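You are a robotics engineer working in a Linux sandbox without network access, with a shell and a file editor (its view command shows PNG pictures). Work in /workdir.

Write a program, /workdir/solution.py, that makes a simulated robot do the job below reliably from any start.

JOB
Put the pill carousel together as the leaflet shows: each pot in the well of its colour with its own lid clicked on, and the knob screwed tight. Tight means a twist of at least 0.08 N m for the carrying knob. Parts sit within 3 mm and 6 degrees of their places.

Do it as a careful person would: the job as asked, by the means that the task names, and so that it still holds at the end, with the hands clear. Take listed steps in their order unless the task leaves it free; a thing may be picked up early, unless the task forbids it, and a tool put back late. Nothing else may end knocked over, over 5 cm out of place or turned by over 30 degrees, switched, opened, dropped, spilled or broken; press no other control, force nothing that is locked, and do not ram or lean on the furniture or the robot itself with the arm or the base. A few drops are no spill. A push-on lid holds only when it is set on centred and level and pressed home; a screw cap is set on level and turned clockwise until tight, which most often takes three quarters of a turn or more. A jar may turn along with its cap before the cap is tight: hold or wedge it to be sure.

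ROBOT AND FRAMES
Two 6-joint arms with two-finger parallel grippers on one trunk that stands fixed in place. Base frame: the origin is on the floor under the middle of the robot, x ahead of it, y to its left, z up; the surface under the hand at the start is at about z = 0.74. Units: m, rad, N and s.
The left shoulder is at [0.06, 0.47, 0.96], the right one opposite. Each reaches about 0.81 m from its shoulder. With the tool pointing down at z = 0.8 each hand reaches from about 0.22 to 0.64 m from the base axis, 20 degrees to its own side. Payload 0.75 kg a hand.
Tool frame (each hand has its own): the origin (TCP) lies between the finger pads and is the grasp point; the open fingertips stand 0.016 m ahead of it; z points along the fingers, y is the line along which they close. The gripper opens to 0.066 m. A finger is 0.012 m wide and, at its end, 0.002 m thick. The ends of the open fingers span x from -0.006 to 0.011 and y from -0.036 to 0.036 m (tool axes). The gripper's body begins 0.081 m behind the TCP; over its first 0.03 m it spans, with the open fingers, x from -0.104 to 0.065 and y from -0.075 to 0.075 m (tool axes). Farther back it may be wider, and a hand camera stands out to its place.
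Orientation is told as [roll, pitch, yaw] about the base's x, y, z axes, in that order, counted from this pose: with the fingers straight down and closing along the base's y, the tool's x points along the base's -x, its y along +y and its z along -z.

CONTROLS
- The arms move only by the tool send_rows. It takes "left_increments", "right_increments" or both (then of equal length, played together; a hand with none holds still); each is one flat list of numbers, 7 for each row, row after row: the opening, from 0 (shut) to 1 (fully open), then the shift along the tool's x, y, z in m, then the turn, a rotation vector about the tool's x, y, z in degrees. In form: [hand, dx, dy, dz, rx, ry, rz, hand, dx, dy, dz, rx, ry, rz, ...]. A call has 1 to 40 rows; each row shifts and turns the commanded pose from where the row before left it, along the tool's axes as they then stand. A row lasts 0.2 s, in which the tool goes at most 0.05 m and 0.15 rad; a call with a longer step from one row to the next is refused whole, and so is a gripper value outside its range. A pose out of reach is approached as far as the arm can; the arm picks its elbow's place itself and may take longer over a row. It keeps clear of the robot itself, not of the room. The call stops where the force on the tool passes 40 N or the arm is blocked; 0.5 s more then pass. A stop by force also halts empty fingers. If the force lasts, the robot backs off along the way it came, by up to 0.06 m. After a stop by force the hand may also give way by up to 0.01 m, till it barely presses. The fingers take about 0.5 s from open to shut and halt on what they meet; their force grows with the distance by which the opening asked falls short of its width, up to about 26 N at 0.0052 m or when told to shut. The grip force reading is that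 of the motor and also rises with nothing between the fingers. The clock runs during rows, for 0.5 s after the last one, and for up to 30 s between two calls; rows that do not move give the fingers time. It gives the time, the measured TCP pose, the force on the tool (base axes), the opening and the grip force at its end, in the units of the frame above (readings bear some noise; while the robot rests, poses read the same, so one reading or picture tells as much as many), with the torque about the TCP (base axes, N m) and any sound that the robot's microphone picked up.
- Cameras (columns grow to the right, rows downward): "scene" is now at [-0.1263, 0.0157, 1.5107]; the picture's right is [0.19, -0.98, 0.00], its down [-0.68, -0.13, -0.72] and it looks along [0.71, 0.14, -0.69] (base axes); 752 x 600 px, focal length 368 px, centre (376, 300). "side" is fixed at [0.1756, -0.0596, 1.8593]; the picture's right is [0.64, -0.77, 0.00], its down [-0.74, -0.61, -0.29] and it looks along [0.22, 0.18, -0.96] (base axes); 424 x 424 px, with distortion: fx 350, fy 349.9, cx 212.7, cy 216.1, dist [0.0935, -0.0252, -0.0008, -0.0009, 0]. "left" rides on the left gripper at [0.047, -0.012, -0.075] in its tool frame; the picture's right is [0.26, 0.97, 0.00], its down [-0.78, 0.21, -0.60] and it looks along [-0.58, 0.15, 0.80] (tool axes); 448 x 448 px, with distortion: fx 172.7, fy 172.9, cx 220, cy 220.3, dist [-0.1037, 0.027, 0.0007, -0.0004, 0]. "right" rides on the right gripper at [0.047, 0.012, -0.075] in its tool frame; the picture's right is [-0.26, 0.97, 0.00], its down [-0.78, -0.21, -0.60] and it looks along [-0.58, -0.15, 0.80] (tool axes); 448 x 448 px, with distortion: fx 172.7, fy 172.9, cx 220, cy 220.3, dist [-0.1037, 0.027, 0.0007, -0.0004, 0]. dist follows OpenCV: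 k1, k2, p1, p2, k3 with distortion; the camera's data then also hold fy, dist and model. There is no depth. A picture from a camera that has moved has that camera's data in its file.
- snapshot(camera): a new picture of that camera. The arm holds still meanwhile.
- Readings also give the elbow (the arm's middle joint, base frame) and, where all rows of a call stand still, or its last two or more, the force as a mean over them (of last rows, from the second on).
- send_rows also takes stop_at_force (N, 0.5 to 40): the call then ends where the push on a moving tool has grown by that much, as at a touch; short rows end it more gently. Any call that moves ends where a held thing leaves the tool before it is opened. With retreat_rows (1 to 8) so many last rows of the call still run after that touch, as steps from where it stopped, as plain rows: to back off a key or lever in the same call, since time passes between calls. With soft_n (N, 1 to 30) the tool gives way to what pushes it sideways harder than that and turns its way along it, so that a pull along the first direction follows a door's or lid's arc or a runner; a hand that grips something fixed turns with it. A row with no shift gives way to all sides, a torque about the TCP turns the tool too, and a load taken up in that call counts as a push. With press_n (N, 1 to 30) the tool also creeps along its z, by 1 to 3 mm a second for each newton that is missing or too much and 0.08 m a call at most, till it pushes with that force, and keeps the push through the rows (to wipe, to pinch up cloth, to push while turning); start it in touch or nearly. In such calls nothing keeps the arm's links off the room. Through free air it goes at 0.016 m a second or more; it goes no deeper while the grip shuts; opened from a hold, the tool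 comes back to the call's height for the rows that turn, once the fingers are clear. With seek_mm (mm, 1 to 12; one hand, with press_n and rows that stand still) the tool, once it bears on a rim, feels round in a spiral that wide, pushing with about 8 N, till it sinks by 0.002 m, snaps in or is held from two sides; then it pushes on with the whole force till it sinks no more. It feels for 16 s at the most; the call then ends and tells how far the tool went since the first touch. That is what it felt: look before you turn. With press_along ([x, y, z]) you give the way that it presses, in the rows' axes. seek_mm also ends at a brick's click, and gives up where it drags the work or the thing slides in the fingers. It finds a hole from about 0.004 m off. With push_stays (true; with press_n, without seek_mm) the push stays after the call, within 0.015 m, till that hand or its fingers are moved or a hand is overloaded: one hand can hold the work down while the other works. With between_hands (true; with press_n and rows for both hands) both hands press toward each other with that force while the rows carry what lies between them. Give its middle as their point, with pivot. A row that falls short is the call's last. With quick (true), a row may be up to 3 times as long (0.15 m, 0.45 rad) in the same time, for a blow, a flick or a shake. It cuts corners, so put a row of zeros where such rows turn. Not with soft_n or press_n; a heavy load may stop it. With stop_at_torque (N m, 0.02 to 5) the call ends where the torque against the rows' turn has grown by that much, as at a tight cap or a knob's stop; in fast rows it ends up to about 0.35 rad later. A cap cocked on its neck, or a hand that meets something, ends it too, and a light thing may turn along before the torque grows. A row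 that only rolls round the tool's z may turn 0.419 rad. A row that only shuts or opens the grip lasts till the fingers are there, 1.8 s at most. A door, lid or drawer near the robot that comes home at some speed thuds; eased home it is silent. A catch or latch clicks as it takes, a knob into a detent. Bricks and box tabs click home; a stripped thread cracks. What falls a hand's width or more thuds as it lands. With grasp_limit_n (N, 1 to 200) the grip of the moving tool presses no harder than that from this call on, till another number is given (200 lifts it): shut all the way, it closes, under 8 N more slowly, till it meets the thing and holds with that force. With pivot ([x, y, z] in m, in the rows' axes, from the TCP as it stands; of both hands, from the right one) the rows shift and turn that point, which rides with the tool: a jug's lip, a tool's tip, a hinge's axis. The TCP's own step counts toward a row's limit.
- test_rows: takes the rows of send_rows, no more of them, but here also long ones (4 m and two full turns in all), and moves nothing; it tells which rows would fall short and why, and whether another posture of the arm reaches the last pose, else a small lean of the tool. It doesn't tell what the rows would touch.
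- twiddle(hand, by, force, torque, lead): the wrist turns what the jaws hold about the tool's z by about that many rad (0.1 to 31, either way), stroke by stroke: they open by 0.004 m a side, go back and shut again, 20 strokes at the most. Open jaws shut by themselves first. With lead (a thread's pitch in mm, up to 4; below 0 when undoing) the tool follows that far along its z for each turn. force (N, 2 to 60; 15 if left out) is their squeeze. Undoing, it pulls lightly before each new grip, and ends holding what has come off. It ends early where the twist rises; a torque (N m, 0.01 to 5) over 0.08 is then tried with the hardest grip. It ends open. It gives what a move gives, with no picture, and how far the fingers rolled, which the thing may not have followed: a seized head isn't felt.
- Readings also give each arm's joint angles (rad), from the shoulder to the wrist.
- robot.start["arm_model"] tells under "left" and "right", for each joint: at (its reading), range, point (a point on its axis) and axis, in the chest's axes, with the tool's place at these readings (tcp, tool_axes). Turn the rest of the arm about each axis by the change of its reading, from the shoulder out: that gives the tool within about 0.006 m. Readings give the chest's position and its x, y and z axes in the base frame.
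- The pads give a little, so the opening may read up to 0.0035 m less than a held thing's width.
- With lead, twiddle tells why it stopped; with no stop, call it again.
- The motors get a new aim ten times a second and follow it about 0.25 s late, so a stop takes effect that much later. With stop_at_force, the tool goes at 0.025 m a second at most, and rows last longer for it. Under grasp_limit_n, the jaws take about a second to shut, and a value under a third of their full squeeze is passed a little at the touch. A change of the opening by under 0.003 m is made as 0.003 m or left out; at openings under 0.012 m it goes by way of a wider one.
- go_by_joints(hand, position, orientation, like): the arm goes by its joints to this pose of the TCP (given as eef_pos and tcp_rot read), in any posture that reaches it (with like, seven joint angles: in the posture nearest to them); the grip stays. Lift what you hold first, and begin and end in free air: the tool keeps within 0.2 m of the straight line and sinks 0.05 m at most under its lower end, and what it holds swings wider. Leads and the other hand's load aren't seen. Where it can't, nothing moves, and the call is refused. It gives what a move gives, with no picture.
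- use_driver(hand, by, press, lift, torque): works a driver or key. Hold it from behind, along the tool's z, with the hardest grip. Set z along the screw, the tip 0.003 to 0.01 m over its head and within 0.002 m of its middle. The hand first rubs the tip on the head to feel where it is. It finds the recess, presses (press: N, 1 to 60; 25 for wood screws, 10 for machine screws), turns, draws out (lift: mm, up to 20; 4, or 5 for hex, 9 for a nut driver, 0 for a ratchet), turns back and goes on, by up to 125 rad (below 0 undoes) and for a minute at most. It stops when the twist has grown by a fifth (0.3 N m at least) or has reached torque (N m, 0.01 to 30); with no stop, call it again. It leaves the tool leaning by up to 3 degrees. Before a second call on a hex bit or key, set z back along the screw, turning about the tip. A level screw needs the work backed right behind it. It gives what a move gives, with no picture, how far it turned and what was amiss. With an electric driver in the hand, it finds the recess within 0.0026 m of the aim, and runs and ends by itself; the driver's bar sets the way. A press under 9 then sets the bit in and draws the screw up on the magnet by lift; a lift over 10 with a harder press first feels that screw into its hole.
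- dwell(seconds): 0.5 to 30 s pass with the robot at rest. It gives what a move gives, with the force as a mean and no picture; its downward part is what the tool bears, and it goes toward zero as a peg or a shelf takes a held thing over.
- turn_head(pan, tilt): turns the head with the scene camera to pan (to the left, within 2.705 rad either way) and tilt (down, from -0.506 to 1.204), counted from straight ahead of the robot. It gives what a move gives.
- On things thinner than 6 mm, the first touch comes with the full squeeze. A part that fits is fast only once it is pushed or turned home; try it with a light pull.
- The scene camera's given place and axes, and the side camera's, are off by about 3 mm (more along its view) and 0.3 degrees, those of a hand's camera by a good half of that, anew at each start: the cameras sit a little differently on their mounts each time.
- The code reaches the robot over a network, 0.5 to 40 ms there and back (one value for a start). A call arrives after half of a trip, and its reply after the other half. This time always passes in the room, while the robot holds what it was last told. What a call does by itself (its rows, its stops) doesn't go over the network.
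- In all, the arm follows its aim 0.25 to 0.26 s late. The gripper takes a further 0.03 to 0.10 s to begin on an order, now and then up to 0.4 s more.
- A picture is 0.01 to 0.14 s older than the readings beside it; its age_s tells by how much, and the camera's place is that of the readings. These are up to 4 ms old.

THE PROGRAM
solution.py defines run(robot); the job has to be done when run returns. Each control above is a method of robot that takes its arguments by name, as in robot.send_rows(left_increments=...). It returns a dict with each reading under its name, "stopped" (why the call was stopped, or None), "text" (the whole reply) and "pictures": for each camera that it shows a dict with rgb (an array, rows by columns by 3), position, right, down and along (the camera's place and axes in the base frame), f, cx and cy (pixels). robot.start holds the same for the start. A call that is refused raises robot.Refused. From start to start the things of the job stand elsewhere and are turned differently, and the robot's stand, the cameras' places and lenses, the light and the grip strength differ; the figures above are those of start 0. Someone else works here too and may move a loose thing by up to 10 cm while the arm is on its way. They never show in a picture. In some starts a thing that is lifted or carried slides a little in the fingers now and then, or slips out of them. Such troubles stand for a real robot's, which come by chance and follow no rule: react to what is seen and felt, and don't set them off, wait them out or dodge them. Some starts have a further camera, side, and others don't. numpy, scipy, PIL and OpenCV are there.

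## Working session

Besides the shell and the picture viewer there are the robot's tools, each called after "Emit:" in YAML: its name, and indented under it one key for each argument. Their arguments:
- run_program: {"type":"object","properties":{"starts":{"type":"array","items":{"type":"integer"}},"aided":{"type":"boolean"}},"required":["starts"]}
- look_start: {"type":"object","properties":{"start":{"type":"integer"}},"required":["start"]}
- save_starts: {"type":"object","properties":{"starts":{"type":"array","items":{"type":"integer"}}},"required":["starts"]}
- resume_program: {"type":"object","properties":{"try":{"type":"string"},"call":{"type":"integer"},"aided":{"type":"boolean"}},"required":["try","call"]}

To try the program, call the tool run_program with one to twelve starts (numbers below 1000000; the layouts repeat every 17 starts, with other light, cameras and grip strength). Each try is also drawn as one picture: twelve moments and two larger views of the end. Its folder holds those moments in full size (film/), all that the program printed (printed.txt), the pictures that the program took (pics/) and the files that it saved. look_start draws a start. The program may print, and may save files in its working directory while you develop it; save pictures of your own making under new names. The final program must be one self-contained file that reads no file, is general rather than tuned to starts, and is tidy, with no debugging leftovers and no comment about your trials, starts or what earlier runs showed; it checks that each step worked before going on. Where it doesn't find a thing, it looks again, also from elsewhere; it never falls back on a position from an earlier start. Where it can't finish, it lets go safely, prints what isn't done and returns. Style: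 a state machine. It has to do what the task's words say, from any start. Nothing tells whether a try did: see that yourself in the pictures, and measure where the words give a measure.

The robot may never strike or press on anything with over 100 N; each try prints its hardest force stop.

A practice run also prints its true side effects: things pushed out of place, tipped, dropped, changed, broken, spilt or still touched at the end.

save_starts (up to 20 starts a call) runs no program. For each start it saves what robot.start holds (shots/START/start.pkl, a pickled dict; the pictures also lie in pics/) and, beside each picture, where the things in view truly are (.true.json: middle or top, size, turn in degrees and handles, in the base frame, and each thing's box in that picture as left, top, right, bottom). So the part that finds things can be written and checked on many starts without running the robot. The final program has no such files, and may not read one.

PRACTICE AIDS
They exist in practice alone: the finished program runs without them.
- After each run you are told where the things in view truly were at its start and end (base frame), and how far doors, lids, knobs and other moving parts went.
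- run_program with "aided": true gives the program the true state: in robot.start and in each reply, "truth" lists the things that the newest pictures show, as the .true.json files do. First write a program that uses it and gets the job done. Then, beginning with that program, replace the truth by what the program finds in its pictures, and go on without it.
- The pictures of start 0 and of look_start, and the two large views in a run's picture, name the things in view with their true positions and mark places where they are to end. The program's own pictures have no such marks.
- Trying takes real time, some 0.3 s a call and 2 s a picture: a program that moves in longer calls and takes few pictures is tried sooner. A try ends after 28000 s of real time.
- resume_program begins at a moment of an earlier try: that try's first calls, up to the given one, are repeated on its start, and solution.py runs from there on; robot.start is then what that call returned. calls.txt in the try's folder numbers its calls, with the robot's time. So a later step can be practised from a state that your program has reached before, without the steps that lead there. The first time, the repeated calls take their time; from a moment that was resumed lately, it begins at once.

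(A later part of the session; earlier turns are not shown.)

```bash
cd /workdir && ls && wc -l src/*.py && cat build.sh && cat exp/full.py && cat src/dev.py
```

```text
__pycache__
build.sh
dv.py
ex2.py
ex3.py
exlib.py
exp
kin.py
layouts.pkl
m1.py
m10.py
m11.py
m12.py
m13.py
m14.py
m15.py
m16.py
m17.py
m18.py
m19.py
m2.py
m20.py
m21.py
m3.py
m4.py
m5.py
m6.py
m7.py
m8.py
m9.py
pics
poses.pkl
rp.py
runs
sheet.py
shots
solution.py
src
src_015
start0
t10.py
t11.py
t12.py
t13.py
t14.py
t15.py
t2.py
t3.py
t4.py
t5.py
t6.py
t7.py
t8.py
t9.py
t_survey.py
tools.py
   97 src/a_base.py
   63 src/b_parts.py
  226 src/c_vision.py
  124 src/d_survey.py
   61 src/dev.py
  187 src/e_arm.py
   65 src/f_calib.py
   72 src/g_room.py
  199 src/h_bench.py
  340 src/i_hands.py
  202 src/j_job.py
  126 src/vis0.py
 1762 total
#!/bin/bash
# build.sh            -> final solution.py ; build.sh exp/x.py -> dev build
cd /workdir
python3 - "$@" <<'PY'
import sys,glob
parts=[open(f).read().strip('\n') for f in sorted(glob.glob('src/[a-z]_*.py'))]
if len(sys.argv)>1: parts+=[open('src/dev.py').read()]+[open(f).read() for f in sys.argv[1:]]
open('solution.py','w').write('\n\n\n'.join(parts)+'\n')
PY
python3 -m py_compile solution.py && wc -l solution.py
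SKIP = []
def run(robot): dev_run(robot, lambda r: Job(r).run())
# ---- DEV ONLY
import pickle, time, traceback
np.set_printoptions(suppress=True, linewidth=220, precision=2)
LOG = []
_out = open("dev.txt", "w")
def say(*a):
    print("[%.1f]" % _now[0], *a, file=_out, flush=True)
_now = [0.0]; CAP = 1250; _t0 = time.time()
def note(tag, **k): LOG.append((tag, k))
class Tap:
    def __init__(s, robot):
        s._r = robot; s.start = robot.start; s.Refused = robot.Refused; s.truth = {}
        LOG.append(("start", dict(reply=robot.start))); s._take(robot.start)
    def _take(s, r):
        if "t" in r: _now[0] = r["t"]
        tr = r.get("truth") or []
        for t in (tr.get("things", []) if isinstance(tr, dict) else tr): s.truth[t["name"]] = t
    def __getattr__(s, name):
        f = getattr(s._r, name)
        def call(**k):
            if _now[0] > CAP or len(LOG) > 2500 or time.time() - _t0 > 4800: raise RuntimeError("dev cap")
            r = f(**k); LOG.append((name, dict(args=k, reply=r))); s._take(r)
            extra = [l for l in r["text"].split("\n") if l and not l.startswith(("t:", "left_", "right_", "chest", "head pan", "left joints", "right joints"))]
            if name != "snapshot" and (extra or r.get("stopped")): say("   >>", name, r.get("stopped"), extra)
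            return r
        return call
_tap = [None]
def truth_of(name):
    n = {"foot": "carousel foot", "ring": "glide ring", "turntable": "carousel turntable", "dish": "dose dish"}.get(name, name.replace(" pot", " pill pot").replace(" lid", " pot lid"))
    t = _tap[0].truth.get(n)
    return "T%s/%s/%s" % (t["centre"], t["tilt"], t["yaw"]) if t else ""
def dev_run(robot, body):
    tap = _tap[0] = Tap(robot)
    try: body(tap)
    except Exception:
        say(traceback.format_exc()); print(traceback.format_exc()[-600:])
    finally:
        pickle.dump(LOG, open("log.pkl", "wb"))
def dump_state(b, tag):
    import copy
    d = {k: v for k, v in b.__dict__.items() if k not in ("robot", "arms", "hand")}
    d["arms"] = [{k: v for k, v in a.__dict__.items() if k not in ("robot", "reply")} for a in b.arms]
    d["fixtures"] = [tuple(t) for t in d["fixtures"]]
    d["hand"] = b.arms.index(b.hand) if getattr(b, "hand", None) else None
    n = len([1 for t, k in LOG if "args" in k]) + _base[0]
    pickle.dump(d, open(f"state_{n:04d}.pkl", "wb")); say("STATE", n, tag)
_base = [0]
def load_state(b, path):
    d = pickle.load(open(path, "rb")); _base[0] = int(path[-8:-4])
    for a, s in zip(b.arms, d.pop("arms")): a.__dict__.update(s)
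    h = d.pop("hand"); b.hand = None if h is None else b.arms[h]
    b.__dict__.update(d); b.fixtures = [Tube(*t) for t in b.fixtures]
def resumed(robot, path):
    job = Job.__new__(Job); b = job.bench = Bench.__new__(Bench); b.robot = robot
    b.arms = [Arm.__new__(Arm), Arm.__new__(Arm)]
    load_state(b, path)
    for a in b.arms: a.robot = robot; a.reply = robot.start
    job.measured, job.setbacks, job.failed_fits, job.steps = True, 0, 0, 0; job.tidied_for = b.centre if len(b.fitted) > 1 else np.zeros(3); b.knob = None
    job.name = job.stance = job.site = job.turning = job.errand = None
    job.start = job.plan
    return job
```

```bash
cd /workdir && cat src/a_base.py src/b_parts.py src/j_job.py
```

```text
import itertools
from collections import namedtuple

import cv2
import numpy as np
from scipy.optimize import least_squares
from scipy.spatial.transform import Rotation

# ---------------------------------------------------------------- geometry

UP = np.array([0.0, 0.0, 1.0])
FINGERS_DOWN = np.diag([-1.0, 1.0, -1.0])


def turn(vector):
    return Rotation.from_rotvec(vector).as_matrix()


def turn_vector(R):
    return Rotation.from_matrix(R).as_rotvec()


def about_y(a):
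    c, s = np.cos(a), np.sin(a)
    return np.array([[c, 0, s], [0, 1, 0], [-s, 0, c]])


def about_z(a):
    c, s = np.cos(a), np.sin(a)
    return np.array([[c, -s, 0], [s, c, 0], [0, 0, 1]])


def pose(R=np.eye(3), p=(0, 0, 0)):
    T = np.eye(4)
    T[:3, :3], T[:3, 3] = R, p
    return T


def inverse(T):
    return pose(T[:3, :3].T, -T[:3, :3].T @ T[:3, 3])


def apply(T, points):
    return np.asarray(points) @ T[:3, :3].T + T[:3, 3]


def shifted(T, by):
    return pose(T[:3, :3], T[:3, 3] + by)


def between(A, B, share):
    R = turn(share * turn_vector(B[:3, :3] @ A[:3, :3].T)) @ A[:3, :3]
    return pose(R, A[:3, 3] + share * (B[:3, 3] - A[:3, 3]))


def swung(T, centre, angle):
    """T turned about the upright axis through centre."""
    c = np.array([centre[0], centre[1], 0.0])
    return pose(about_z(angle), c) @ pose(p=-c) @ T


def length(v):
    return np.linalg.norm(v, axis=-1)


def bearing(v):
    return np.arctan2(v[1], v[0])


def heading(angle):
    return np.stack([np.cos(angle), np.sin(angle), np.zeros_like(angle)], -1)


def wrapped(angle):
    return (angle + np.pi) % (2 * np.pi) - np.pi


def slant(T):
    """The angle between a pose's z and the vertical."""
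    return np.arccos(np.clip(T[2, 2], -1, 1))


def aimed(yaw, lean):
    """Tool axes: fingers down, their tips leaning forward toward yaw."""
    return about_z(yaw) @ about_y(-lean) @ FINGERS_DOWN


class Setback(Exception):
    """A step did not work out; it may be tried again."""


class Stopped(Setback):
    """The robot cut a move short."""


class Moved(Setback):
    """A part was found a little away from the place that the plan was made for."""
# ---------------------------------------------------------------- the kit

TABLE = 0.74
Tube = namedtuple("Tube", "paint r z0 z1 bore x y", defaults=(0.0, 0.0, 0.0))
Part = namedtuple("Part", "paint r height grip_r grip_z")  # grip_z: how high above its base the fingertips stay

COLOURS = ("green", "yellow", "orange", "red", "pink", "purple", "blue")  # the leaflet's order, anticlockwise
WELL_STEP = 2 * np.pi / len(COLOURS)
WELL_CIRCLE, WELL_RIM, PLATE, LID_SEAT = 0.067, 0.0128, 0.0045, 0.0262
FOOT_RIM, HUB, BORE, SPINDLE, SPINDLE_TIP, THREAD, PITCH = 0.0117, 0.015, 0.0046, 0.004, 0.131, 0.012, 0.00125

PARTS = {  # in the leaflet's order
    "foot": Part("steel", 0.08, 0.016, SPINDLE, 0.075),
    "ring": Part("black", 0.0275, 0.008, 0.0275, 0.001),
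    "turntable": Part("white", 0.098, 0.028, HUB, 0.01),
    **{c + " pot": Part(c, 0.0208, 0.034, 0.0208, 0.018) for c in COLOURS},
    **{c + " lid": Part(c, 0.0245, 0.0115, 0.0245, 0.0035) for c in COLOURS},
    "long column": Part("steel", 0.0129, 0.04, 0.0129, 0.022),
    "dish": Part("white", 0.029, 0.014, 0.029, 0.003),
    "short column": Part("steel", 0.0099, 0.012, 0.0099, 0.002),
    "knob": Part("teal", 0.0173, 0.0165, 0.0173, 0.003),
}
WELL = Part("white", 0.0255, WELL_RIM - PLATE, 0.0255, 0.003)  # an empty well, as a handle on the turntable
STACK = ("foot", "ring", "turntable", "long column", "dish", "short column", "knob")


def well(colour):
    """A well's middle on the turntable's plate."""
    return WELL_CIRCLE * heading(WELL_STEP * COLOURS.index(colour)) + PLATE * UP


def seat(name):
    """Where a part's base belongs, in the frame of the foot turned along with the turntable."""
    if name in STACK:
        return sum(PARTS[under].height for under in STACK[:STACK.index(name)]) * UP
    return seat("turntable") + well(PARTS[name].paint) + name.endswith("lid") * LID_SEAT * UP


def shape(name, loose=True):
    """A part as tubes along z, standing on its origin. Walls that mirror their surroundings have no paint to go by."""
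    paint, r, height = PARTS[name][:3]
    hole = [Tube("hole", BORE, height, height + 1e-4)] if loose and name in STACK[1:-1] else []
    if name == "foot":
        return [Tube(paint, r, 0, FOOT_RIM), Tube("mirror", SPINDLE, FOOT_RIM, SPINDLE_TIP - THREAD),
                Tube("thread", SPINDLE, SPINDLE_TIP - THREAD, SPINDLE_TIP)]
    if name == "ring":
        return [Tube("mirror", r, 0, height - 0.001), Tube(paint, r, height - 0.001, height), *hole]
    if name == "turntable":
        rims = [Tube(c, 0.0255, PLATE, WELL_RIM, 0.0219, *well(c)[:2]) for c in COLOURS]
        return [Tube(paint, r, 0, PLATE), Tube(paint, HUB, PLATE, height), *rims, *hole]
    return [Tube(paint, r, 0, height), *hole]


def moved(tubes, by):
    return [t._replace(x=t.x + by[0], y=t.y + by[1], z0=t.z0 + by[2], z1=t.z1 + by[2]) for t in tubes]


def placed(tubes, T):
    """Tubes set upright at the pose T."""
    spots = apply(T, [(t.x, t.y, 0) for t in tubes])
    return [t._replace(x=x, y=y, z0=t.z0 + T[2, 3], z1=t.z1 + T[2, 3]) for t, (x, y, _) in zip(tubes, spots)]


# ---------------------------------------------------------------- the job, as a state machine


class Job:
    """Each state is a method that does one step and returns the next state."""

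    def __init__(self, robot):
        self.bench = Bench(robot)
        self.measured, self.tidied_for = False, np.zeros(3)
        self.name = self.stance = self.site = self.turning = self.errand = None
        self.steps = self.setbacks = self.failed_fits = 0  # all counted since the last part was fitted

    def run(self):
        state = self.start
        while state:
            self.steps += 1
            if self.steps > 60 or self.setbacks > 6:
                state = self.stop
            try:
                say("===", state.__name__, self.name)
                state = state()
            except Setback as why:
                print("Setback:", why)
                say("!! Setback", why)
                self.setbacks += 1
                state = None if state == self.stop else self.plan if isinstance(why, Moved) else self.recover
        self.report()

    def to_do(self):
        return [name for name in PARTS if name not in self.bench.fitted and name not in SKIP]

    # -- finding out

    def start(self):
        for arm in self.bench.arms:
            arm.regain()
        return self.survey

    def survey(self):
        bench = self.bench
        head = bench.survey()
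        if not self.measured:
            bench.measure_arms(head)
            self.measured = True
        return self.search if bench.missing() else self.plan

    def search(self):
        bench = self.bench
        say("missing", bench.missing())
        bench.search_by_hand()
        if {"foot", self.to_do()[0]} & set(bench.missing()):
            bench.mirages = []
            raise Setback("not found: " + ", ".join(bench.missing()))
        return self.plan

    # -- deciding

    def plan(self):
        bench = self.bench
        dump_state(bench, self.name)
        if not self.to_do():
            return self.stop
        if self.to_do()[0] not in bench.at:
            return self.survey
        self.site, blocking = bench.foot_place()
        if blocking:
            return self.shift(blocking)
        if length(self.site - bench.centre) > 0:
            return self.drag_foot
        if length(self.site - self.tidied_for) > 0.025:
            cramped = [name for name in self.to_do() if name in bench.at and name not in STACK[:3]
                       and not bench.handy(name, bench.at[name][:3, 3], self.site) and bench.to_shift(name, self.site)]
            if cramped:
                return self.shift(cramped)
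            self.tidied_for = self.site
        self.site = None
        self.name = self.to_do()[0]
        self.stance = bench.direct(self.name)
        if not self.stance:
            return self.shift([self.name])
        self.turning = self.name not in STACK and bench.wanted_turn(self.stance.arm, self.name, self.stance.lean)
        self.errand = self.fit
        return self.dial if self.turning else self.pick

    def shift(self, names):
        """Plan to park one of these parts elsewhere, or else what lies next to it."""
        bench = self.bench
        neighbours = sorted(bench.at.keys() - {"foot", *names}, key=lambda n: length(bench.at[n][:3, 3] - bench.at[names[0]][:3, 3]))
        for self.name in names + neighbours[:3]:
            self.stance = bench.to_shift(self.name, self.site)
            if self.stance:
                self.errand = self.park_part
                return self.pick
        raise Setback(f"the {names[0]} is out of reach")

    # -- doing

    def drag_foot(self):
        stance = self.bench.to_drag(self.site)
        if not stance:
            raise Setback("the foot is out of reach")
        self.bench.drag_foot(stance, self.site)
        return self.plan

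    def dial(self):
        self.bench.dial(*self.bench.to_dial(self.turning))
        return self.plan

    def pick(self):
        self.failed_fits = 0
        say("stance", self.stance.arm.side, "lean %.1f cost %.1f" % (self.stance.lean, self.stance.cost))
        self.bench.pick(self.stance, self.name)
        return self.errand

    def park_part(self):
        bench = self.bench
        place = bench.to_park(bench.hand, bench.held, bench.lean, self.site)
        if not place:
            raise Setback(f"there is no room to set the {bench.held} down")
        bench.set_down(place[0], place[1].yaw)
        return self.plan

    def fit(self):
        if self.name in STACK:
            self.bench.thread_on()
            return self.start_screwing if self.name == "knob" else self.lower
        self.bench.set_in_well()
        return self.click if self.name.endswith("lid") else self.turn_on

    def lower(self):
        self.bench.slide_down()
        return self.release

    def click(self):
        self.bench.press_lid()
        return self.turn_on

    def start_screwing(self):
        bench = self.bench
        bench.held, bench.knob = None, bench.base()
        bench.hand.trim[1] = (bench.hand.trim[0] + bench.hand.trim[2]) / 2
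        return self.screw

    def screw(self):
        return self.release if self.bench.turn_knob() else self.regrip

    def regrip(self):
        self.bench.regrip_knob()
        return self.screw

    def turn_on(self):
        """While the hand is still at the turntable, bring the next well round."""
        bench = self.bench
        bench.fitted.append(self.name)
        bench.held, following = None, self.to_do()[0]
        stance = following not in STACK and following in bench.at and bench.direct(following)
        angle = stance and bench.wanted_turn(stance.arm, following, stance.lean)
        if angle and bench.to_swing(bench.hand, PARTS[self.name], seat(self.name), bench.lean, angle):
            bench.swing(angle)
        return self.release

    def release(self):
        bench, part = self.bench, PARTS[self.name]
        if self.name in STACK:
            bench.fitted.append(self.name)
            bench.let_go(wide(part), bench.centre[2] + SPINDLE_TIP + 0.015 - bench.base()[2])
        else:
            bench.let_go(narrow(part), 0.045)
        return self.check

    def check(self):
        bench = self.bench
        view = bench.hand.look()
        bench.locate(view, "foot")
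        bench.seated(view, self.name)
        self.steps = self.setbacks = 0
        return self.plan

    # -- when something has gone wrong

    def recover(self):
        bench = self.bench
        if bench.held and bench.grips(PARTS[bench.held]):
            self.failed_fits += 1
            return self.errand if self.failed_fits < 3 else self.park_part
        if bench.hand:
            bench.let_go(max(bench.hand.opening, bench.hand.gap + 0.008), 0.03)
        return self.survey

    def stop(self):
        bench = self.bench
        if bench.held:
            self.park_part()
        for arm in bench.arms:
            bench.park(arm)

    def report(self):
        print("Not done: " + ", ".join(self.to_do()) if self.to_do() else "The carousel is put together.")


def run(robot):
    Job(robot).run()
```

```bash
cd /workdir && cat src/i_hands.py
```

```text
# ---------------------------------------------------------------- what a hand can do

ROLL = 2.75  # how far the wrist rolls either way
TIGHT = 0.25  # N m: the twist asked for, with a margin for the wrist's own friction
PARK = (0.24, -0.5, 1.03)
SURVEY_POSES = ((0.54, 0.35, 0.92, 0.45, 0), (0.44, 0.5, 0.92, 0.1, 0.8), (0.42, 0.7, 0.92, 0, -0.7),
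                (0.56, 0.85, 0.93, 0.35, -0.4), (0.52, 1.05, 0.93, 0, 0.3))
SEARCH_POSES = ((0.56, 0.2, 0.95, 0.4), (0.6, 0.55, 0.95, 0.45), (0.6, 0.85, 0.95, 0.45), (0.42, 0.95, 0.95, 0.1),
                (0.32, 0.45, 0.95, 0.1), (0.32, -0.2, 0.95, 0.1))


class Bench(Layout):
    """One hand works at a time, while the other is parked."""

    def __init__(self, robot):
        super().__init__([Arm(robot, side) for side in SHOULDER])
        self.robot, self.hand = robot, None
        self.held = self.in_hand = self.lean = self.knob = None
        self.head_error, self.mirages = np.eye(4), []

    # -- getting about

    def cross(self, arm, goal):
        """Up, across as low as is safe, and down."""
        obstacles, points, start = self.obstacles(), hand_points(max(arm.gap, arm.opening)), arm.T
        if self.held and arm is self.hand:
            rim = PARTS[self.held].r * heading(np.arange(0, 2 * np.pi, 0.008 / PARTS[self.held].r))
            points = np.vstack([points, apply(self.in_hand, np.vstack([rim, rim * 0.7, rim * 0.35]))])
        for z in np.arange(min(start[2, 3], goal[2, 3]), 1.1, 0.01):
            A, B = raised(arm, start, z), raised(arm, goal, z)
            a, b = joint_angles(arm.side, A), joint_angles(arm.side, B)
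            way = (arm_points(arm.side, q, points) for q in np.linspace(a, b, 3 + int(abs(b - a).max() / 0.03)))
            if all(p[:, 2].min() > TABLE + 0.025 and clearance(p, obstacles) > 0.014 for p in way):
                break
        arm.follow(arm.line(start, A, 0.025) + arm.arc(A, B) + arm.line(B, goal, 0.025))

    def park(self, arm):
        T = around(arm.side, *PARK)
        if length(arm.T[:3, 3] - T[:3, 3]) > 0.05:
            self.cross(arm, T)

    def travel(self, arm, goal):
        for other in self.arms:
            if other is not arm:
                self.park(other)
        self.hand = arm
        self.cross(arm, goal)

    # -- looking

    def head_view(self, pan=0.0, tilt=0.9):
        self.robot.turn_head(pan=pan, tilt=tilt)
        view = View(self.robot.snapshot(camera="scene")["pictures"]["scene"])
        view.T = self.head_error @ view.T
        return view.balance()

    def missing(self):
        return [name for name in PARTS if name not in self.at and name not in self.fitted[1:] and name != self.held]

    def search(self, view, within=np.inf):
        """Add the missing parts that a picture shows."""
        allowed = self.table & view.sees(GRID) & (length(GRID - view.eye) < within)
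        for spot in self.mirages:
            allowed &= length(GRID - spot) > 0.015
        self.at.update(find_parts(view, self.missing(), allowed, self.tubes()))

    def find_carousel(self, view, others=(), **leeways):
        """Match the carousel to a picture; if that goes badly, try the turntable at other angles."""
        fits = []
        for angle in sorted(np.arange(-7, 7) * WELL_STEP / 2, key=abs) if "turntable" in self.fitted else [0]:
            fits.append(fit(view, swung(self.at["foot"], self.centre, angle), self.carousel(), others,
                            spin=0.1 if "turntable" in self.fitted else 1e-4, **leeways))
            if fits[-1].quality > 0.6:
                break
        return max(fits, key=lambda found: found.quality)

    def survey(self):
        """Find the carousel and all loose parts anew, from the head."""
        for arm in self.arms:
            self.park(arm)
        view = self.head_view()
        if len(self.fitted) > 1:
            found = self.find_carousel(view, slide=0.02, rise=1e-5, search=50)
            say("carousel from the head", found.quality, difference(self.at["foot"], found.T) * 1e3)
            self.at = {"foot": found.T if found.quality > 0.45 else self.at["foot"]}
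        else:
            self.at = {}
        if self.table is None:
            table, bare = table_top(view)
            self.table, self.at = table, find_parts(view, list(PARTS), table)
            self.fixtures = fixtures(table, bare, self.tubes())
        self.search(view)
        for pan, tilt in ((0.3, 1.0), (-0.3, 0.8)):
            if self.missing():
                self.search(self.head_view(pan, tilt))
        return view

    def search_by_hand(self):
        """Look over the table with the hands' cameras for what the head cannot see."""
        for arm, where in itertools.product(self.arms, SEARCH_POSES):
            if self.missing():
                self.travel(arm, around(arm.side, *where))
                self.search(arm.look(), within=0.35)

    def measure_arms(self, head):
        shots, given = [], head.T
        for arm in self.arms:
            for where in SURVEY_POSES:
                self.travel(arm, around(arm.side, *where))
                shots.append((arm, arm.angles, arm.look()))
            views = [view for owner, _, view in shots if owner is arm]
            arm.cast = np.median([view.cast for view in views], 0)
            place_hand_camera(arm, views)
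        calibrate(head, shots, self.at)
        self.head_error = head.T @ inverse(given) @ self.head_error

    def bodies(self, but):
        """Everything else that may hide a part, as poses with tubes."""
        near = [(T, self.carousel() if name == "foot" else shape(name)) for name, T in self.at.items()
                if name != but and length(T[:3, 3] - self.hand.T[:3, 3]) < 0.25]
        return near + ([(self.hand.T @ self.in_hand, shape(self.held))] if self.held not in (None, but) else [])

    def locate(self, view, name):
        """Correct a part's place from a hand's picture."""
        leeways = dict(tilt=0.003, slide=0.02, rise=0.002, search=24)
        if name == "foot":
            found = self.find_carousel(view, self.bodies(name), **leeways)
        else:
            found = fit(view, self.at[name], shape(name), self.bodies(name), spin=0.1 if name == "turntable" else 1e-4, **leeways)
        note("locate", name=name, guess=self.at[name], T=found.T, fitted=list(self.fitted), cam=view.T, others=[(T, [tuple(t) for t in ts]) for T, ts in self.bodies(name)], side=self.hand.side, gap=self.hand.gap)
        say("locate", name, "q %.2f" % found.quality, difference(self.at[name], found.T) * 1e3, "z %.4f" % found.T[2, 3])
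        if found.quality < 0.45:
            self.mirages = self.mirages[-2:] + [self.at[name][:3, 3]] * (name != "foot")
            raise Setback(f"the {name} is not where it was")
        self.at[name] = pose(about_z(bearing(found.T[:2, 0])), found.T[:3, 3])

    def check_hold(self, view, first=False):
        """Measure how the held part sits in the fingers, and whether it has slid down in them."""
        arm, tubes = self.hand, shape(self.held)
        T = arm.T @ self.in_hand
        kept = fit(view, T, tubes, spin=0.05, slide=0.002 if first else 1e-5, rise=0.001 if first else 1e-5, search=6 * first)
        slid = max((fit(view, shifted(T, -drop * UP), tubes, tilt=0.05, spin=0.05, slide=0.0015, rise=0.005, jaws=arm.T[:3, 1])
                    for drop in (0.003, 0.008)), key=lambda found: found.quality)
        note("hold", name=self.held, guess=T, T=kept.T, cam=view.T, tool=arm.T, side=arm.side, gap=arm.gap, first=first)
        say("in hand", self.held, "q %.2f" % kept.quality, difference(T, kept.T)[:3] * 1e3, "slid q %.2f" % slid.quality, difference(T, slid.T) * 1e3, truth_of(self.held))
        doubt = -0.05 if length(kept.T[:3, 3] - T[:3, 3]) > 0.0035 else 0.2
        if slid.quality > max(0.55, kept.quality + doubt):
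            say("!! SLID")
            self.in_hand = inverse(arm.T) @ slid.T
        elif first and kept.quality > 0.45:
            self.in_hand = inverse(arm.T) @ kept.T

    def seated(self, view, name):
        """Whether the picture shows a fitted part at its place."""
        T = self.at["foot"] @ pose(p=seat(name))
        found = fit(view, T, shape(name, loose=False), [(self.at["foot"], self.carousel(but=name))], tilt=0.03, spin=1e-4, slide=0.002, rise=0.003)
        say("seated", name, "q %.2f" % found.quality, difference(T, found.T) * 1e3, truth_of(name), truth_of("turntable"))
        return True

    # -- taking and leaving

    def grips(self, part):
        return -0.005 < self.hand.gap - 2 * part.grip_r < 0.003

    def close_on(self, stance, name, part, offset=(0, 0, 0), gap=None):
        """Grip a loose part, or a part of the carousel at an offset from the foot."""
        arm, rise = stance.arm, part.height - part.grip_z
        T = hold(part, apply(self.at[name], offset), stance.yaw, stance.lean)
        arm.opening = gap or wide(part)
        self.travel(arm, raised(arm, T, T[2, 3] + rise + 0.028))
        self.locate(arm.look(), name)
        T, planned = hold(part, apply(self.at[name], offset), stance.yaw, stance.lean), T
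        if length(T[:3, 3] - planned[:3, 3]) > 0.012:
            raise Moved(f"the {name} has moved")
        above = raised(arm, T, T[2, 3] + rise + 0.004)
        if arm.opening < 2 * part.grip_r + 0.014:
            arm.move(above)
            arm.settle(above, 0.0015)
            arm.move(T, 0.012)
        else:
            arm.follow(arm.line(arm.T, above, 0.015) + arm.line(above, T, 0.012))
        arm.settle(T, 0.0015)
        say("grasp miss", difference(arm.T, T) * 1e3)
        arm.grip(0)
        if not self.grips(part):
            raise Setback(f"the fingers did not close on the {name}")

    def pick(self, stance, name):
        arm = stance.arm
        self.close_on(stance, name, PARTS[name])
        self.held, self.in_hand, self.lean = name, inverse(arm.T) @ self.at.pop(name), stance.lean
        self.in_hand[1, 3] = 0
        arm.move(raised(arm, arm.T, arm.T[2, 3] + 0.02))
        self.check_hold(arm.look(), first=True)

    def tool_for(self, spot, yaw):
        """The tool's pose that has the held part upright with its base at spot."""
        T = pose(p=spot) @ inverse(self.in_hand)
        return swung(T, spot, yaw - bearing(T[:2, 1]) + np.pi / 2)

    def base(self):
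        """Where the held part's base is."""
        return (self.hand.T @ self.in_hand)[:3, 3]

    def let_go(self, gap, rise):
        self.hand.grip(gap)
        self.held = None
        self.hand.move(raised(self.hand, self.hand.T, self.hand.T[2, 3] + rise), 0.02)

    def set_down(self, spot, yaw):
        arm, name, T = self.hand, self.held, self.tool_for(spot, yaw)
        self.travel(arm, raised(arm, T, T[2, 3] + 0.02))
        self.check_hold(arm.look())
        arm.move(self.tool_for(spot + 0.0005 * UP, yaw), 0.012, free=False)
        self.at[name] = pose(about_z(bearing((arm.T @ self.in_hand)[:2, 0])), np.r_[self.base()[:2], TABLE])
        self.let_go(wide(PARTS[name]), PARTS[name].height + 0.02)

    # -- the carousel

    def drag_foot(self, stance, spot):
        """The foot is too heavy to lift: pull it along by its spindle."""
        arm, way, spindle = stance.arm, spot - self.centre, self.spindle()
        self.close_on(stance, "foot", spindle, gap=0.04)
        turned = bearing(spot - SHOULDER[arm.side]) - bearing(self.centre - SHOULDER[arm.side])
        arm.move(hold(spindle, spot, stance.yaw + turned, stance.lean), 0.008, push=5 * UP + 3 * way / length(way))
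        arm.regain()
        self.at["foot"] = pose(about_z(turned) @ self.at["foot"][:3, :3], np.r_[apply(arm.T, (PAD, 0, TIP))[:2], TABLE])
        self.let_go(0.04, SPINDLE_TIP - spindle.grip_z + 0.02)
        self.locate(arm.look(), "foot")

    def swing(self, angle):
        """Take the turntable round by what the hand grips on it."""
        arm, shares = self.hand, eased(2 + int(abs(angle) / 0.09))
        arm.follow([joint_angles(arm.side, swung(arm.T, self.centre, share * angle)) for share in shares], free=False)
        self.at["foot"] = swung(self.at["foot"], self.centre, angle)

    def dial(self, stance, part, offset, angle):
        self.close_on(stance, "foot", part, offset, narrow(part) + 0.002)
        self.swing(angle)
        self.let_go(narrow(part), 0.045)
        self.locate(stance.arm.look(), "foot")

    def put_in(self, spot, yaw, clear, depth):
        """From a little above spot go down past it by depth; if the held part bears there, feel for the way in."""
        arm = self.hand
        arm.move(self.tool_for(spot + clear * UP, yaw), 0.012)
        arm.settle(self.tool_for(spot + clear * UP, yaw), 0.0007)
        say("hover", (self.base() - spot) @ about_z(yaw) * 1e3)
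        arm.move(self.tool_for(spot - depth * UP, yaw), 0.005, free=False)
        say("down", (self.base() - spot) @ about_z(yaw) * 1e3, arm.force)
        if spot[2] - self.base()[2] < 0.003:
            arm.press(3, seek_mm=5)
            say("sought", (self.base() - spot) @ about_z(yaw) * 1e3, truth_of(self.held), truth_of("foot"))
        if spot[2] - self.base()[2] < 0.003:
            raise Setback(f"the {self.held} did not go in")

    def thread_on(self):
        """Put the held part's hole over the spindle's tip."""
        arm = self.hand
        yaw = self.to_fit(arm, self.held, self.lean).yaw
        self.travel(arm, self.tool_for(self.centre + (SPINDLE_TIP + 0.015) * UP, yaw))
        view = arm.look()
        self.check_hold(view)
        if self.held != "turntable":
            self.locate(view, "foot")
        self.put_in(self.centre + SPINDLE_TIP * UP, yaw, 0.0035, 0.008 if self.held == "knob" else 0.0095)

    def slide_down(self):
        """Lower a threaded-on part as far as the spindle leaves room for the hand."""
        arm, name, obstacles = self.hand, self.held, posts(placed(self.carousel(), self.at["foot"]))
        T, left = arm.T, self.base()[2] - self.centre[2] - seat(name)[2]
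        while left > 0.001 and arm.reaches(shifted(T, -0.002 * UP)) and clearance(apply(T, BODY), obstacles) > 0.004:
            T, left = shifted(T, -0.002 * UP), left - 0.002
        arm.move(T, 0.012, free=False)
        say("released above seat", self.base()[2] - self.centre[2] - seat(name)[2], difference(arm.T, T) * 1e3, arm.force)
        if name == "turntable":
            self.at["foot"] = pose(about_z(bearing((arm.T @ self.in_hand)[:2, 0])), self.centre)

    def set_in_well(self):
        """Put the held pot into its well, or the held lid over its pot's rim."""
        arm, name = self.hand, self.held
        spot = apply(self.at["foot"], seat(name))
        self.travel(arm, self.tool_for(spot + 0.042 * UP, bearing(self.centre - spot)))
        view = arm.look()
        self.check_hold(view)
        self.locate(view, "foot")
        spot = apply(self.at["foot"], seat(name))
        self.put_in(spot + 0.008 * UP, bearing(self.centre - spot), 0.0035, 0.009)

    def press_lid(self):
        arm, before = self.hand, self.hand.snaps
        for force in (14, 20, 27):
            arm.press(force, rows=4)
            say("pressed", force, arm.snaps - before, (self.base() - apply(self.at["foot"], seat(self.held))) * 1e3)
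            if arm.snaps > before:
                return
        raise Setback(f"the {self.held} did not click on")

    def over_knob(self, xy):
        """The joint angles that have the fingers round the knob, with the hand's axis at xy."""
        yaw = bearing(self.centre - SHOULDER[self.hand.side])
        return joint_angles(self.hand.side, hold(PARTS["knob"], np.r_[xy[:2], self.knob[2] - 0.001], yaw, 0))

    def turn_knob(self):
        """Turn the knob clockwise as far as the wrist goes, warily when it is nearly home. True once it is tight."""
        arm, resists = self.hand, False
        q = self.over_knob(arm.T[:3, 3])
        for _ in range(30):
            if not self.grips(PARTS["knob"]) or arm.angles[5] > ROLL + (0.1 if resists else -0.1):
                break
            start, free = arm.angles[5], 2 * np.pi * (self.knob[2] - self.centre[2] - seat("knob")[2] - 0.0025) / PITCH
            try:
                if resists:
                    arm.roll(q, arm.aim[5] + 0.05, 0.03)
                    if arm.twist > TIGHT:
                        say("tight", arm.twist, (self.knob - self.centre) * 1e3)
                        return True
                else:
                    arm.roll(q, min(ROLL, start + max(free, 0.6)), 0.2 if free > 0.6 else 0.08, stop_at_torque=0.2)
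                resists = arm.twist > TIGHT / 2
            except Stopped:
                resists = True
            self.knob = self.knob - PITCH * (arm.angles[5] - start) / (2 * np.pi) * UP
            say("rolled %.2f" % arm.angles[5], arm.twist, arm.gap, "free %.1f" % free)
        return False

    def regrip_knob(self):
        """Roll the open hand back, centre it on the knob by a picture, and grip again."""
        arm, q = self.hand, self.over_knob(self.hand.T[:3, 3])
        arm.grip(wide(PARTS["knob"]))
        arm.roll(q, -ROLL, 0.4)
        arm.trim[1, :5] += 0.5 * (q - arm.q)[:5]
        found = fit(arm.look(), pose(p=self.knob), shape("knob"), rise=0.002, search=14)
        say("knob q %.2f" % found.quality, (found.T[:3, 3] - self.centre) * 1e3, truth_of("turntable"))
        if found.quality < 0.45:
            raise Setback("the knob is not on the spindle")
        self.knob = found.T[:3, 3]
        self.at["foot"] = pose(self.at["foot"][:3, :3], np.r_[self.knob[:2], self.centre[2]])
        arm.settle(tool_pose(arm.side, np.r_[self.over_knob(self.knob)[:5], arm.q[5]]), 0.001, height=0.0025)
        arm.grip(0)
```

```bash
cd /workdir && cat src/h_bench.py src/g_room.py
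```

```text
# ---------------------------------------------------------------- what is on the table, and the ways to reach it

LEANS = np.arange(0, 0.95, 0.1)
TWISTS = np.arange(-1.5, 1.55, 0.15)
Stance = namedtuple("Stance", "cost arm yaw lean")


def best(stances):
    return min(filter(None, stances), key=lambda s: s.cost, default=None)


def wide(part):
    """The gap with which the fingers come down round a part."""
    return min(OPEN, 2 * part.grip_r + 0.018)


def narrow(part):
    """The gap with which they leave it among its neighbours."""
    return min(OPEN, 2 * part.grip_r + 0.005)


class Layout:
    """The loose parts' poses, the parts fitted so far, and planning among them."""

    def __init__(self, arms):
        self.arms = arms
        self.at, self.fitted, self.fixtures, self.table = {}, ["foot"], [], None

    @property
    def centre(self):
        return self.at["foot"][:3, 3]

    def carousel(self, but=None):
        return [t for name in self.fitted if name != but for t in moved(shape(name, loose=False), seat(name))]

    def spindle(self):
        """The free length of the spindle, as a handle on the foot."""
        top = max(seat(name)[2] + PARTS[name].height for name in self.fitted)
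        return Part("steel", SPINDLE, SPINDLE_TIP, SPINDLE, max(PARTS["foot"].grip_z, top + 0.003))

    def tubes(self, but=()):
        return [t for name, T in self.at.items() if name not in but
                for t in placed(self.carousel() if name == "foot" else shape(name), T)]

    def obstacles(self, but=()):
        return posts(self.tubes(but) + self.fixtures + [PLATFORM])

    def stance(self, arm, part, spot, lean, obstacles, yaw=None, gap=None):
        """The best way for an arm to hold a part at spot with this lean, if there is one."""
        ahead, hand, found = bearing(spot - SHOULDER[arm.side]), hand_points(gap or wide(part)), None
        for twist in sorted(TWISTS, key=abs) if yaw is None else [wrapped(yaw - ahead)]:
            cost = 0.5 * twist ** 2 + 2 * (lean - 0.2) ** 2
            if found and found.cost < cost:
                break
            T = hold(part, spot, ahead + twist, lean)
            if not arm.reaches(T):
                continue
            q = joint_angles(arm.side, T)
            points = arm_points(arm.side, q, hand)
            room = min(clearance(points, obstacles), points[2 * len(FINGER_POINTS):, 2].min() - TABLE)
            if room > 0.0015:
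                cost += (0.004 / room) ** 2 + (0.15 / q[4]) ** 2 + (0.4 / (q[2] - BEND)) ** 4
                found = best([found, Stance(cost, arm, ahead + twist, lean)])
        return found

    def to_pick(self, arm, name, lean):
        return self.stance(arm, PARTS[name], self.at[name][:3, 3], lean, self.obstacles(but=[name]))

    def at_well(self, arm, part, offset, lean, angle=0.0):
        """The stance at a place on the turntable, facing the spindle, were it turned on by angle."""
        T = swung(self.at["foot"], self.centre, angle)
        others = [t for t in placed(self.carousel(), T) if length((t.x, t.y) - apply(T, offset)[:2]) > 0.001]
        obstacles = posts(others + self.tubes(but=["foot"]) + self.fixtures + [PLATFORM])
        spot = apply(T, offset)
        stance = self.stance(arm, part, spot, lean, obstacles, bearing(self.centre - spot), narrow(part))
        if stance and arm.reaches(hold(part, spot + 0.045 * UP, stance.yaw, lean)):
            return stance

    def facing(self, arm, name):
        """By how much the turntable has to turn to have this part's well toward the arm."""
        return wrapped(bearing(SHOULDER[arm.side] - self.centre) - bearing(self.at["foot"][:3, :3] @ seat(name)))

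    def to_fit(self, arm, name, lean):
        """The stance for fitting a part, if need be after the turntable is turned."""
        if name not in STACK:
            return self.at_well(arm, PARTS[name], seat(name), lean, self.facing(arm, name))
        if name != "knob" or lean == 0:
            return self.stance(arm, PARTS[name], self.centre + (SPINDLE_TIP + 0.015) * UP, lean, self.obstacles(but=[name]))

    def wanted_turn(self, arm, name, lean):
        """By how much the turntable must turn before this pot or lid can be fitted."""
        now, ideal = self.at_well(arm, PARTS[name], seat(name), lean), self.to_fit(arm, name, lean)
        if now and now.cost < ideal.cost + 0.4:
            return 0.0
        ahead = self.facing(arm, name) + 0.3  # leaves room to turn on to the next well in the same grip
        then = self.at_well(arm, PARTS[name], seat(name), lean, ahead)
        return wrapped(ahead if then and then.cost < ideal.cost + 0.3 else ahead - 0.3)

    def to_swing(self, arm, part, offset, lean, angle):
        """The stance from which an arm can take what stands at a well through this angle."""
        stances = list(itertools.takewhile(bool, (self.at_well(arm, part, offset, lean, k * angle) for k in (0, 1, 0.5))))
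        return stances[0]._replace(cost=sum(s.cost for s in stances)) if len(stances) == 3 else None

    def to_dial(self, angle):
        """The way to turn the turntable by angle or by most of it: the stance, what is gripped, where, and how far."""
        for share in np.arange(1, 0.1, -0.15):
            ways = {}
            for colour, arm, lean in itertools.product(COLOURS, self.arms, LEANS):
                top = next((name for name in (colour + " lid", colour + " pot") if name in self.fitted), None)
                part, offset = PARTS[top] if top else WELL, seat(top or colour + " pot")
                stance = self.to_swing(arm, part, offset, lean, share * angle)
                if stance and stance.cost < 12:
                    ways[stance.cost] = stance, part, offset, share * angle
            if ways:
                return ways[min(ways)]
        raise Setback("no hand can turn the turntable")

    def to_drag(self, spot):
        obstacles = self.obstacles(but=["foot"])
        return best(self.stance(arm, self.spindle(), spot, lean, obstacles)
                    and self.stance(arm, self.spindle(), self.centre, lean, obstacles)
                    for arm, lean in itertools.product(self.arms, LEANS))

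    def direct(self, name):
        """The best stance for picking a part up so that it can be fitted in the same grip."""
        ways = []
        for arm, lean in itertools.product(self.arms, LEANS):
            pick = self.to_pick(arm, name, lean)
            put = pick and self.to_fit(arm, name, lean)
            ways.append(put and pick._replace(cost=pick.cost + put.cost))
        return best(ways)

    def handy(self, name, spot, site):
        """Whether a part at spot can still be picked up with the pots and lids on a carousel that stands at site."""
        later = [other for other in self.at if list(PARTS).index(other) > list(PARTS).index(name)]
        built = STACK[:STACK.index(name)] if name in STACK else STACK[:3]
        tubes = [t for under in built for t in moved(shape(under), site + seat(under))]
        if name not in STACK[:3]:
            tubes.append(Tube("", 0.093, 0, TABLE + seat("red lid")[2] + PARTS["red lid"].height, 0, *site[:2]))
        obstacles = posts(tubes + self.tubes(but=self.at.keys() - later) + self.fixtures + [PLATFORM])
        stances = (self.stance(arm, PARTS[name], spot, lean, obstacles) for lean in LEANS for arm in self.arms)
        return any(stance and stance.cost < 3 for stance in stances)

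    def to_park(self, arm, name, lean, site=None):
        """A free spot on the table where this arm can set a part down, and the stance there.

        From there the part can be fitted at once, or later when the foot has been brought to site."""
        part, was = PARTS[name], self.at.pop(name, None)
        obstacles = self.obstacles()
        track = [Tube("", 0.11, 0, 0, 0, x, y) for x, y, _ in np.linspace(self.centre, self.centre if site is None else site, 6)]
        taken = np.vstack([obstacles, posts(track)])
        margin = int((part.r + 0.025) / CELL)
        inside = cv2.erode(np.uint8(self.table), np.ones((2 * margin + 1,) * 2, np.uint8), borderValue=0) > 0
        spots = GRID[::3, ::3][inside[::3, ::3]]
        room = (length(spots[:, None, :2] - taken[:, :2]) - taken[:, 2]).min(1) - part.r
        out = length((spots - SHOULDER[arm.side])[:, :2])
        cost = (0.012 / np.maximum(room, 1e-3)) ** 2 + 3 * length(spots - self.centre) + 10 * np.maximum(out - 0.58, 0)
        found, trials = None, 0
        for k in [k for k in np.argsort(cost) if room[k] > 0.012 and out[k] < 0.75][:400]:
            self.at[name], stance = pose(p=spots[k]), self.stance(arm, part, spots[k], lean, obstacles)
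            if not stance or stance.cost > 3 or trials > 40:
                continue
            trials += 1
            if self.direct(name) if site is None else self.handy(name, spots[k], site):
                found = spots[k], stance
                break
        self.at.pop(name, None)
        if was is not None:
            self.at[name] = was
        return found

    def to_shift(self, name, site=None):
        """The stance for picking a part up in order to park it."""
        picks = filter(None, (self.to_pick(arm, name, lean) for arm in self.arms for lean in LEANS))
        return next((s for s in sorted(picks, key=lambda s: s.cost) if self.to_park(s.arm, name, s.lean, site)), None)

    def foot_place(self):
        """Where the foot should stand so that both arms can work at it, and the parts that are in its way."""
        spots = np.vstack([self.centre, GRID[::2, ::2][self.table[::2, ::2]]])
        ways = spots - self.centre
        ease = 0.008 * (length(ways) == 0)
        left, right = (length((spots - SHOULDER[side])[:, :2]) - ease for side in SHOULDER)
        fixed = posts(self.fixtures + [PLATFORM])
        room = (length(spots[:, None, :2] - fixed[:, :2]) - fixed[:, 2]).min(1) + ease
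        fine = (left < 0.562) & (right < 0.72) & (room > 0.14) & (spots[:, 0] + ease > GRID[self.table][:, 0].min() + 0.11)
        if not fine.any():
            raise Setback("there is no place for the foot that both arms reach")
        cost = np.where(fine, 4 * length(ways) + 20 * np.maximum(right - 0.68, 0), np.inf)
        cost += (0.3 + 40 * np.maximum(left - 0.555, 0)) * (ease == 0)
        blocks, sweep = {}, max(PARTS[name].r for name in self.fitted)
        for name in self.at.keys() - {"foot"}:
            p, r = self.at[name][:3, 3], PARTS[name].r + 0.008
            along = np.clip(ways @ (p - self.centre) / (length(ways) ** 2 + 1e-12), 0, 1)
            blocks[name] = (along > 0) & (length(self.centre + along[:, None] * ways - p) < sweep + r)
            if name not in STACK[:3] and "turntable" not in self.fitted:
                blocks[name] |= length(spots - p) < PARTS["turntable"].r + r
            cost += blocks[name] * (3 if name == "turntable" else 1)
        k = 0 if fine[0] and "turntable" in self.fitted else cost.argmin()
        return spots[k], [name for name in PARTS if name in blocks and blocks[name][k]]
# ---------------------------------------------------------------- room for the hand

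PLATFORM = Tube("", 10, 0, 0.835, 0, -9.82, 0)  # the robot's own stand


def block(x, y, z, step=0.012):
    """Points that fill a box."""
    return np.array(list(itertools.product(*(np.linspace(a, b, 2 + int((b - a) / step)) for a, b in (x, y, z)))))


def finger_points():
    """One finger, from its pad outward."""
    back = np.linspace(0, 0.072, 13)
    near, far = np.interp(back, (0, 0.072), (0.01, 0.033)), np.interp(back, (0, 0.072), (-0.003, -0.024))
    thick = np.interp(back, (0, 0.045, 0.072), (0.0025, 0.022, 0.03))
    return np.vstack([np.c_[x, y, TIP - back] for x in (near, (near + far) / 2, far) for y in (0 * thick, thick)])


BODY = np.vstack([block((-0.025, 0.025), (-0.076, 0.076), (-0.09, -0.07), 0.011),
                  block((-0.11, -0.035), (-0.03, 0.03), (-0.13, -0.085), 0.016),
                  block((0.04, 0.066), (-0.024, 0.024), (-0.09, -0.068)),
                  block((-0.035, 0.035), (-0.035, 0.035), (-0.23, -0.1), 0.024)])
FINGER_POINTS = finger_points()
FOREARM_POINTS = block((0.035, 0.035), (-0.03, 0.03), (-0.24, 0), 0.03)


def hand_points(gap):
    finger = FINGER_POINTS + (0, gap / 2, 0)
    return np.vstack([finger, finger * (1, -1, 1), BODY])


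def arm_points(side, q, hand):
    """Where the points of the hand and the forearm's underside are at these joint angles."""
    T = tool_pose(side, q)
    forearm = pose(about_z(q[0]) @ about_y(q[1] + q[2]), apply(T, (0, 0, -HAND)))
    return np.vstack([apply(T, hand), apply(forearm, FOREARM_POINTS)])


def posts(tubes):
    return np.array([(t.x, t.y, t.r, t.z1) for t in tubes])


def clearance(points, obstacles):
    """The least distance from these points to the posts, which reach down to the floor."""
    points = points[points[:, 2] < obstacles[:, 3].max() + 0.04]
    low, high = points.min(0, initial=9) - 0.04, points.max(0, initial=-9) + 0.04
    x, y, r, top = obstacles[(obstacles[:, 3] > low[2])
                             & np.all((obstacles[:, :2] + obstacles[:, 2:3] > low[:2])
                                      & (obstacles[:, :2] - obstacles[:, 2:3] < high[:2]), 1)].T
    beside = np.hypot(points[:, :1] - x, points[:, 1:2] - y) - r
    return float(np.maximum(beside, points[:, 2:] - top).min(initial=0.04))


def hold(part, spot, yaw, lean):
    """The tool's pose when it holds a part whose base is at spot."""
    R = aimed(yaw, lean)
    height = part.grip_z + 0.006 * np.sin(lean) + 0.002 * np.cos(lean)
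    return pose(R, spot + height * UP - R @ (0 if part == PARTS["knob"] else PAD, 0, TIP - 0.002))


def around(side, out, inward, z, lean=0.0, twist=0.0):
    """A tool pose told from a shoulder: how far out, and how far round toward the other arm."""
    sign = 1 if side == "right" else -1
    return pose(aimed(sign * (inward + twist), lean), SHOULDER[side] * (1, 1, 0) + out * heading(sign * inward) + z * UP)


def raised(arm, T, z):
    """T lifted to the height z, and drawn in toward the shoulder if the arm needs that."""
    T = shifted(T, max(0, z - T[2, 3]) * UP)
    while joint_angles(arm.side, T)[2] - arm.offsets[2] < JOINT_RANGE[2, 0]:
        T = shifted(T, -0.004 * heading(bearing(T[:3, 3] - SHOULDER[arm.side])))
    return T
```

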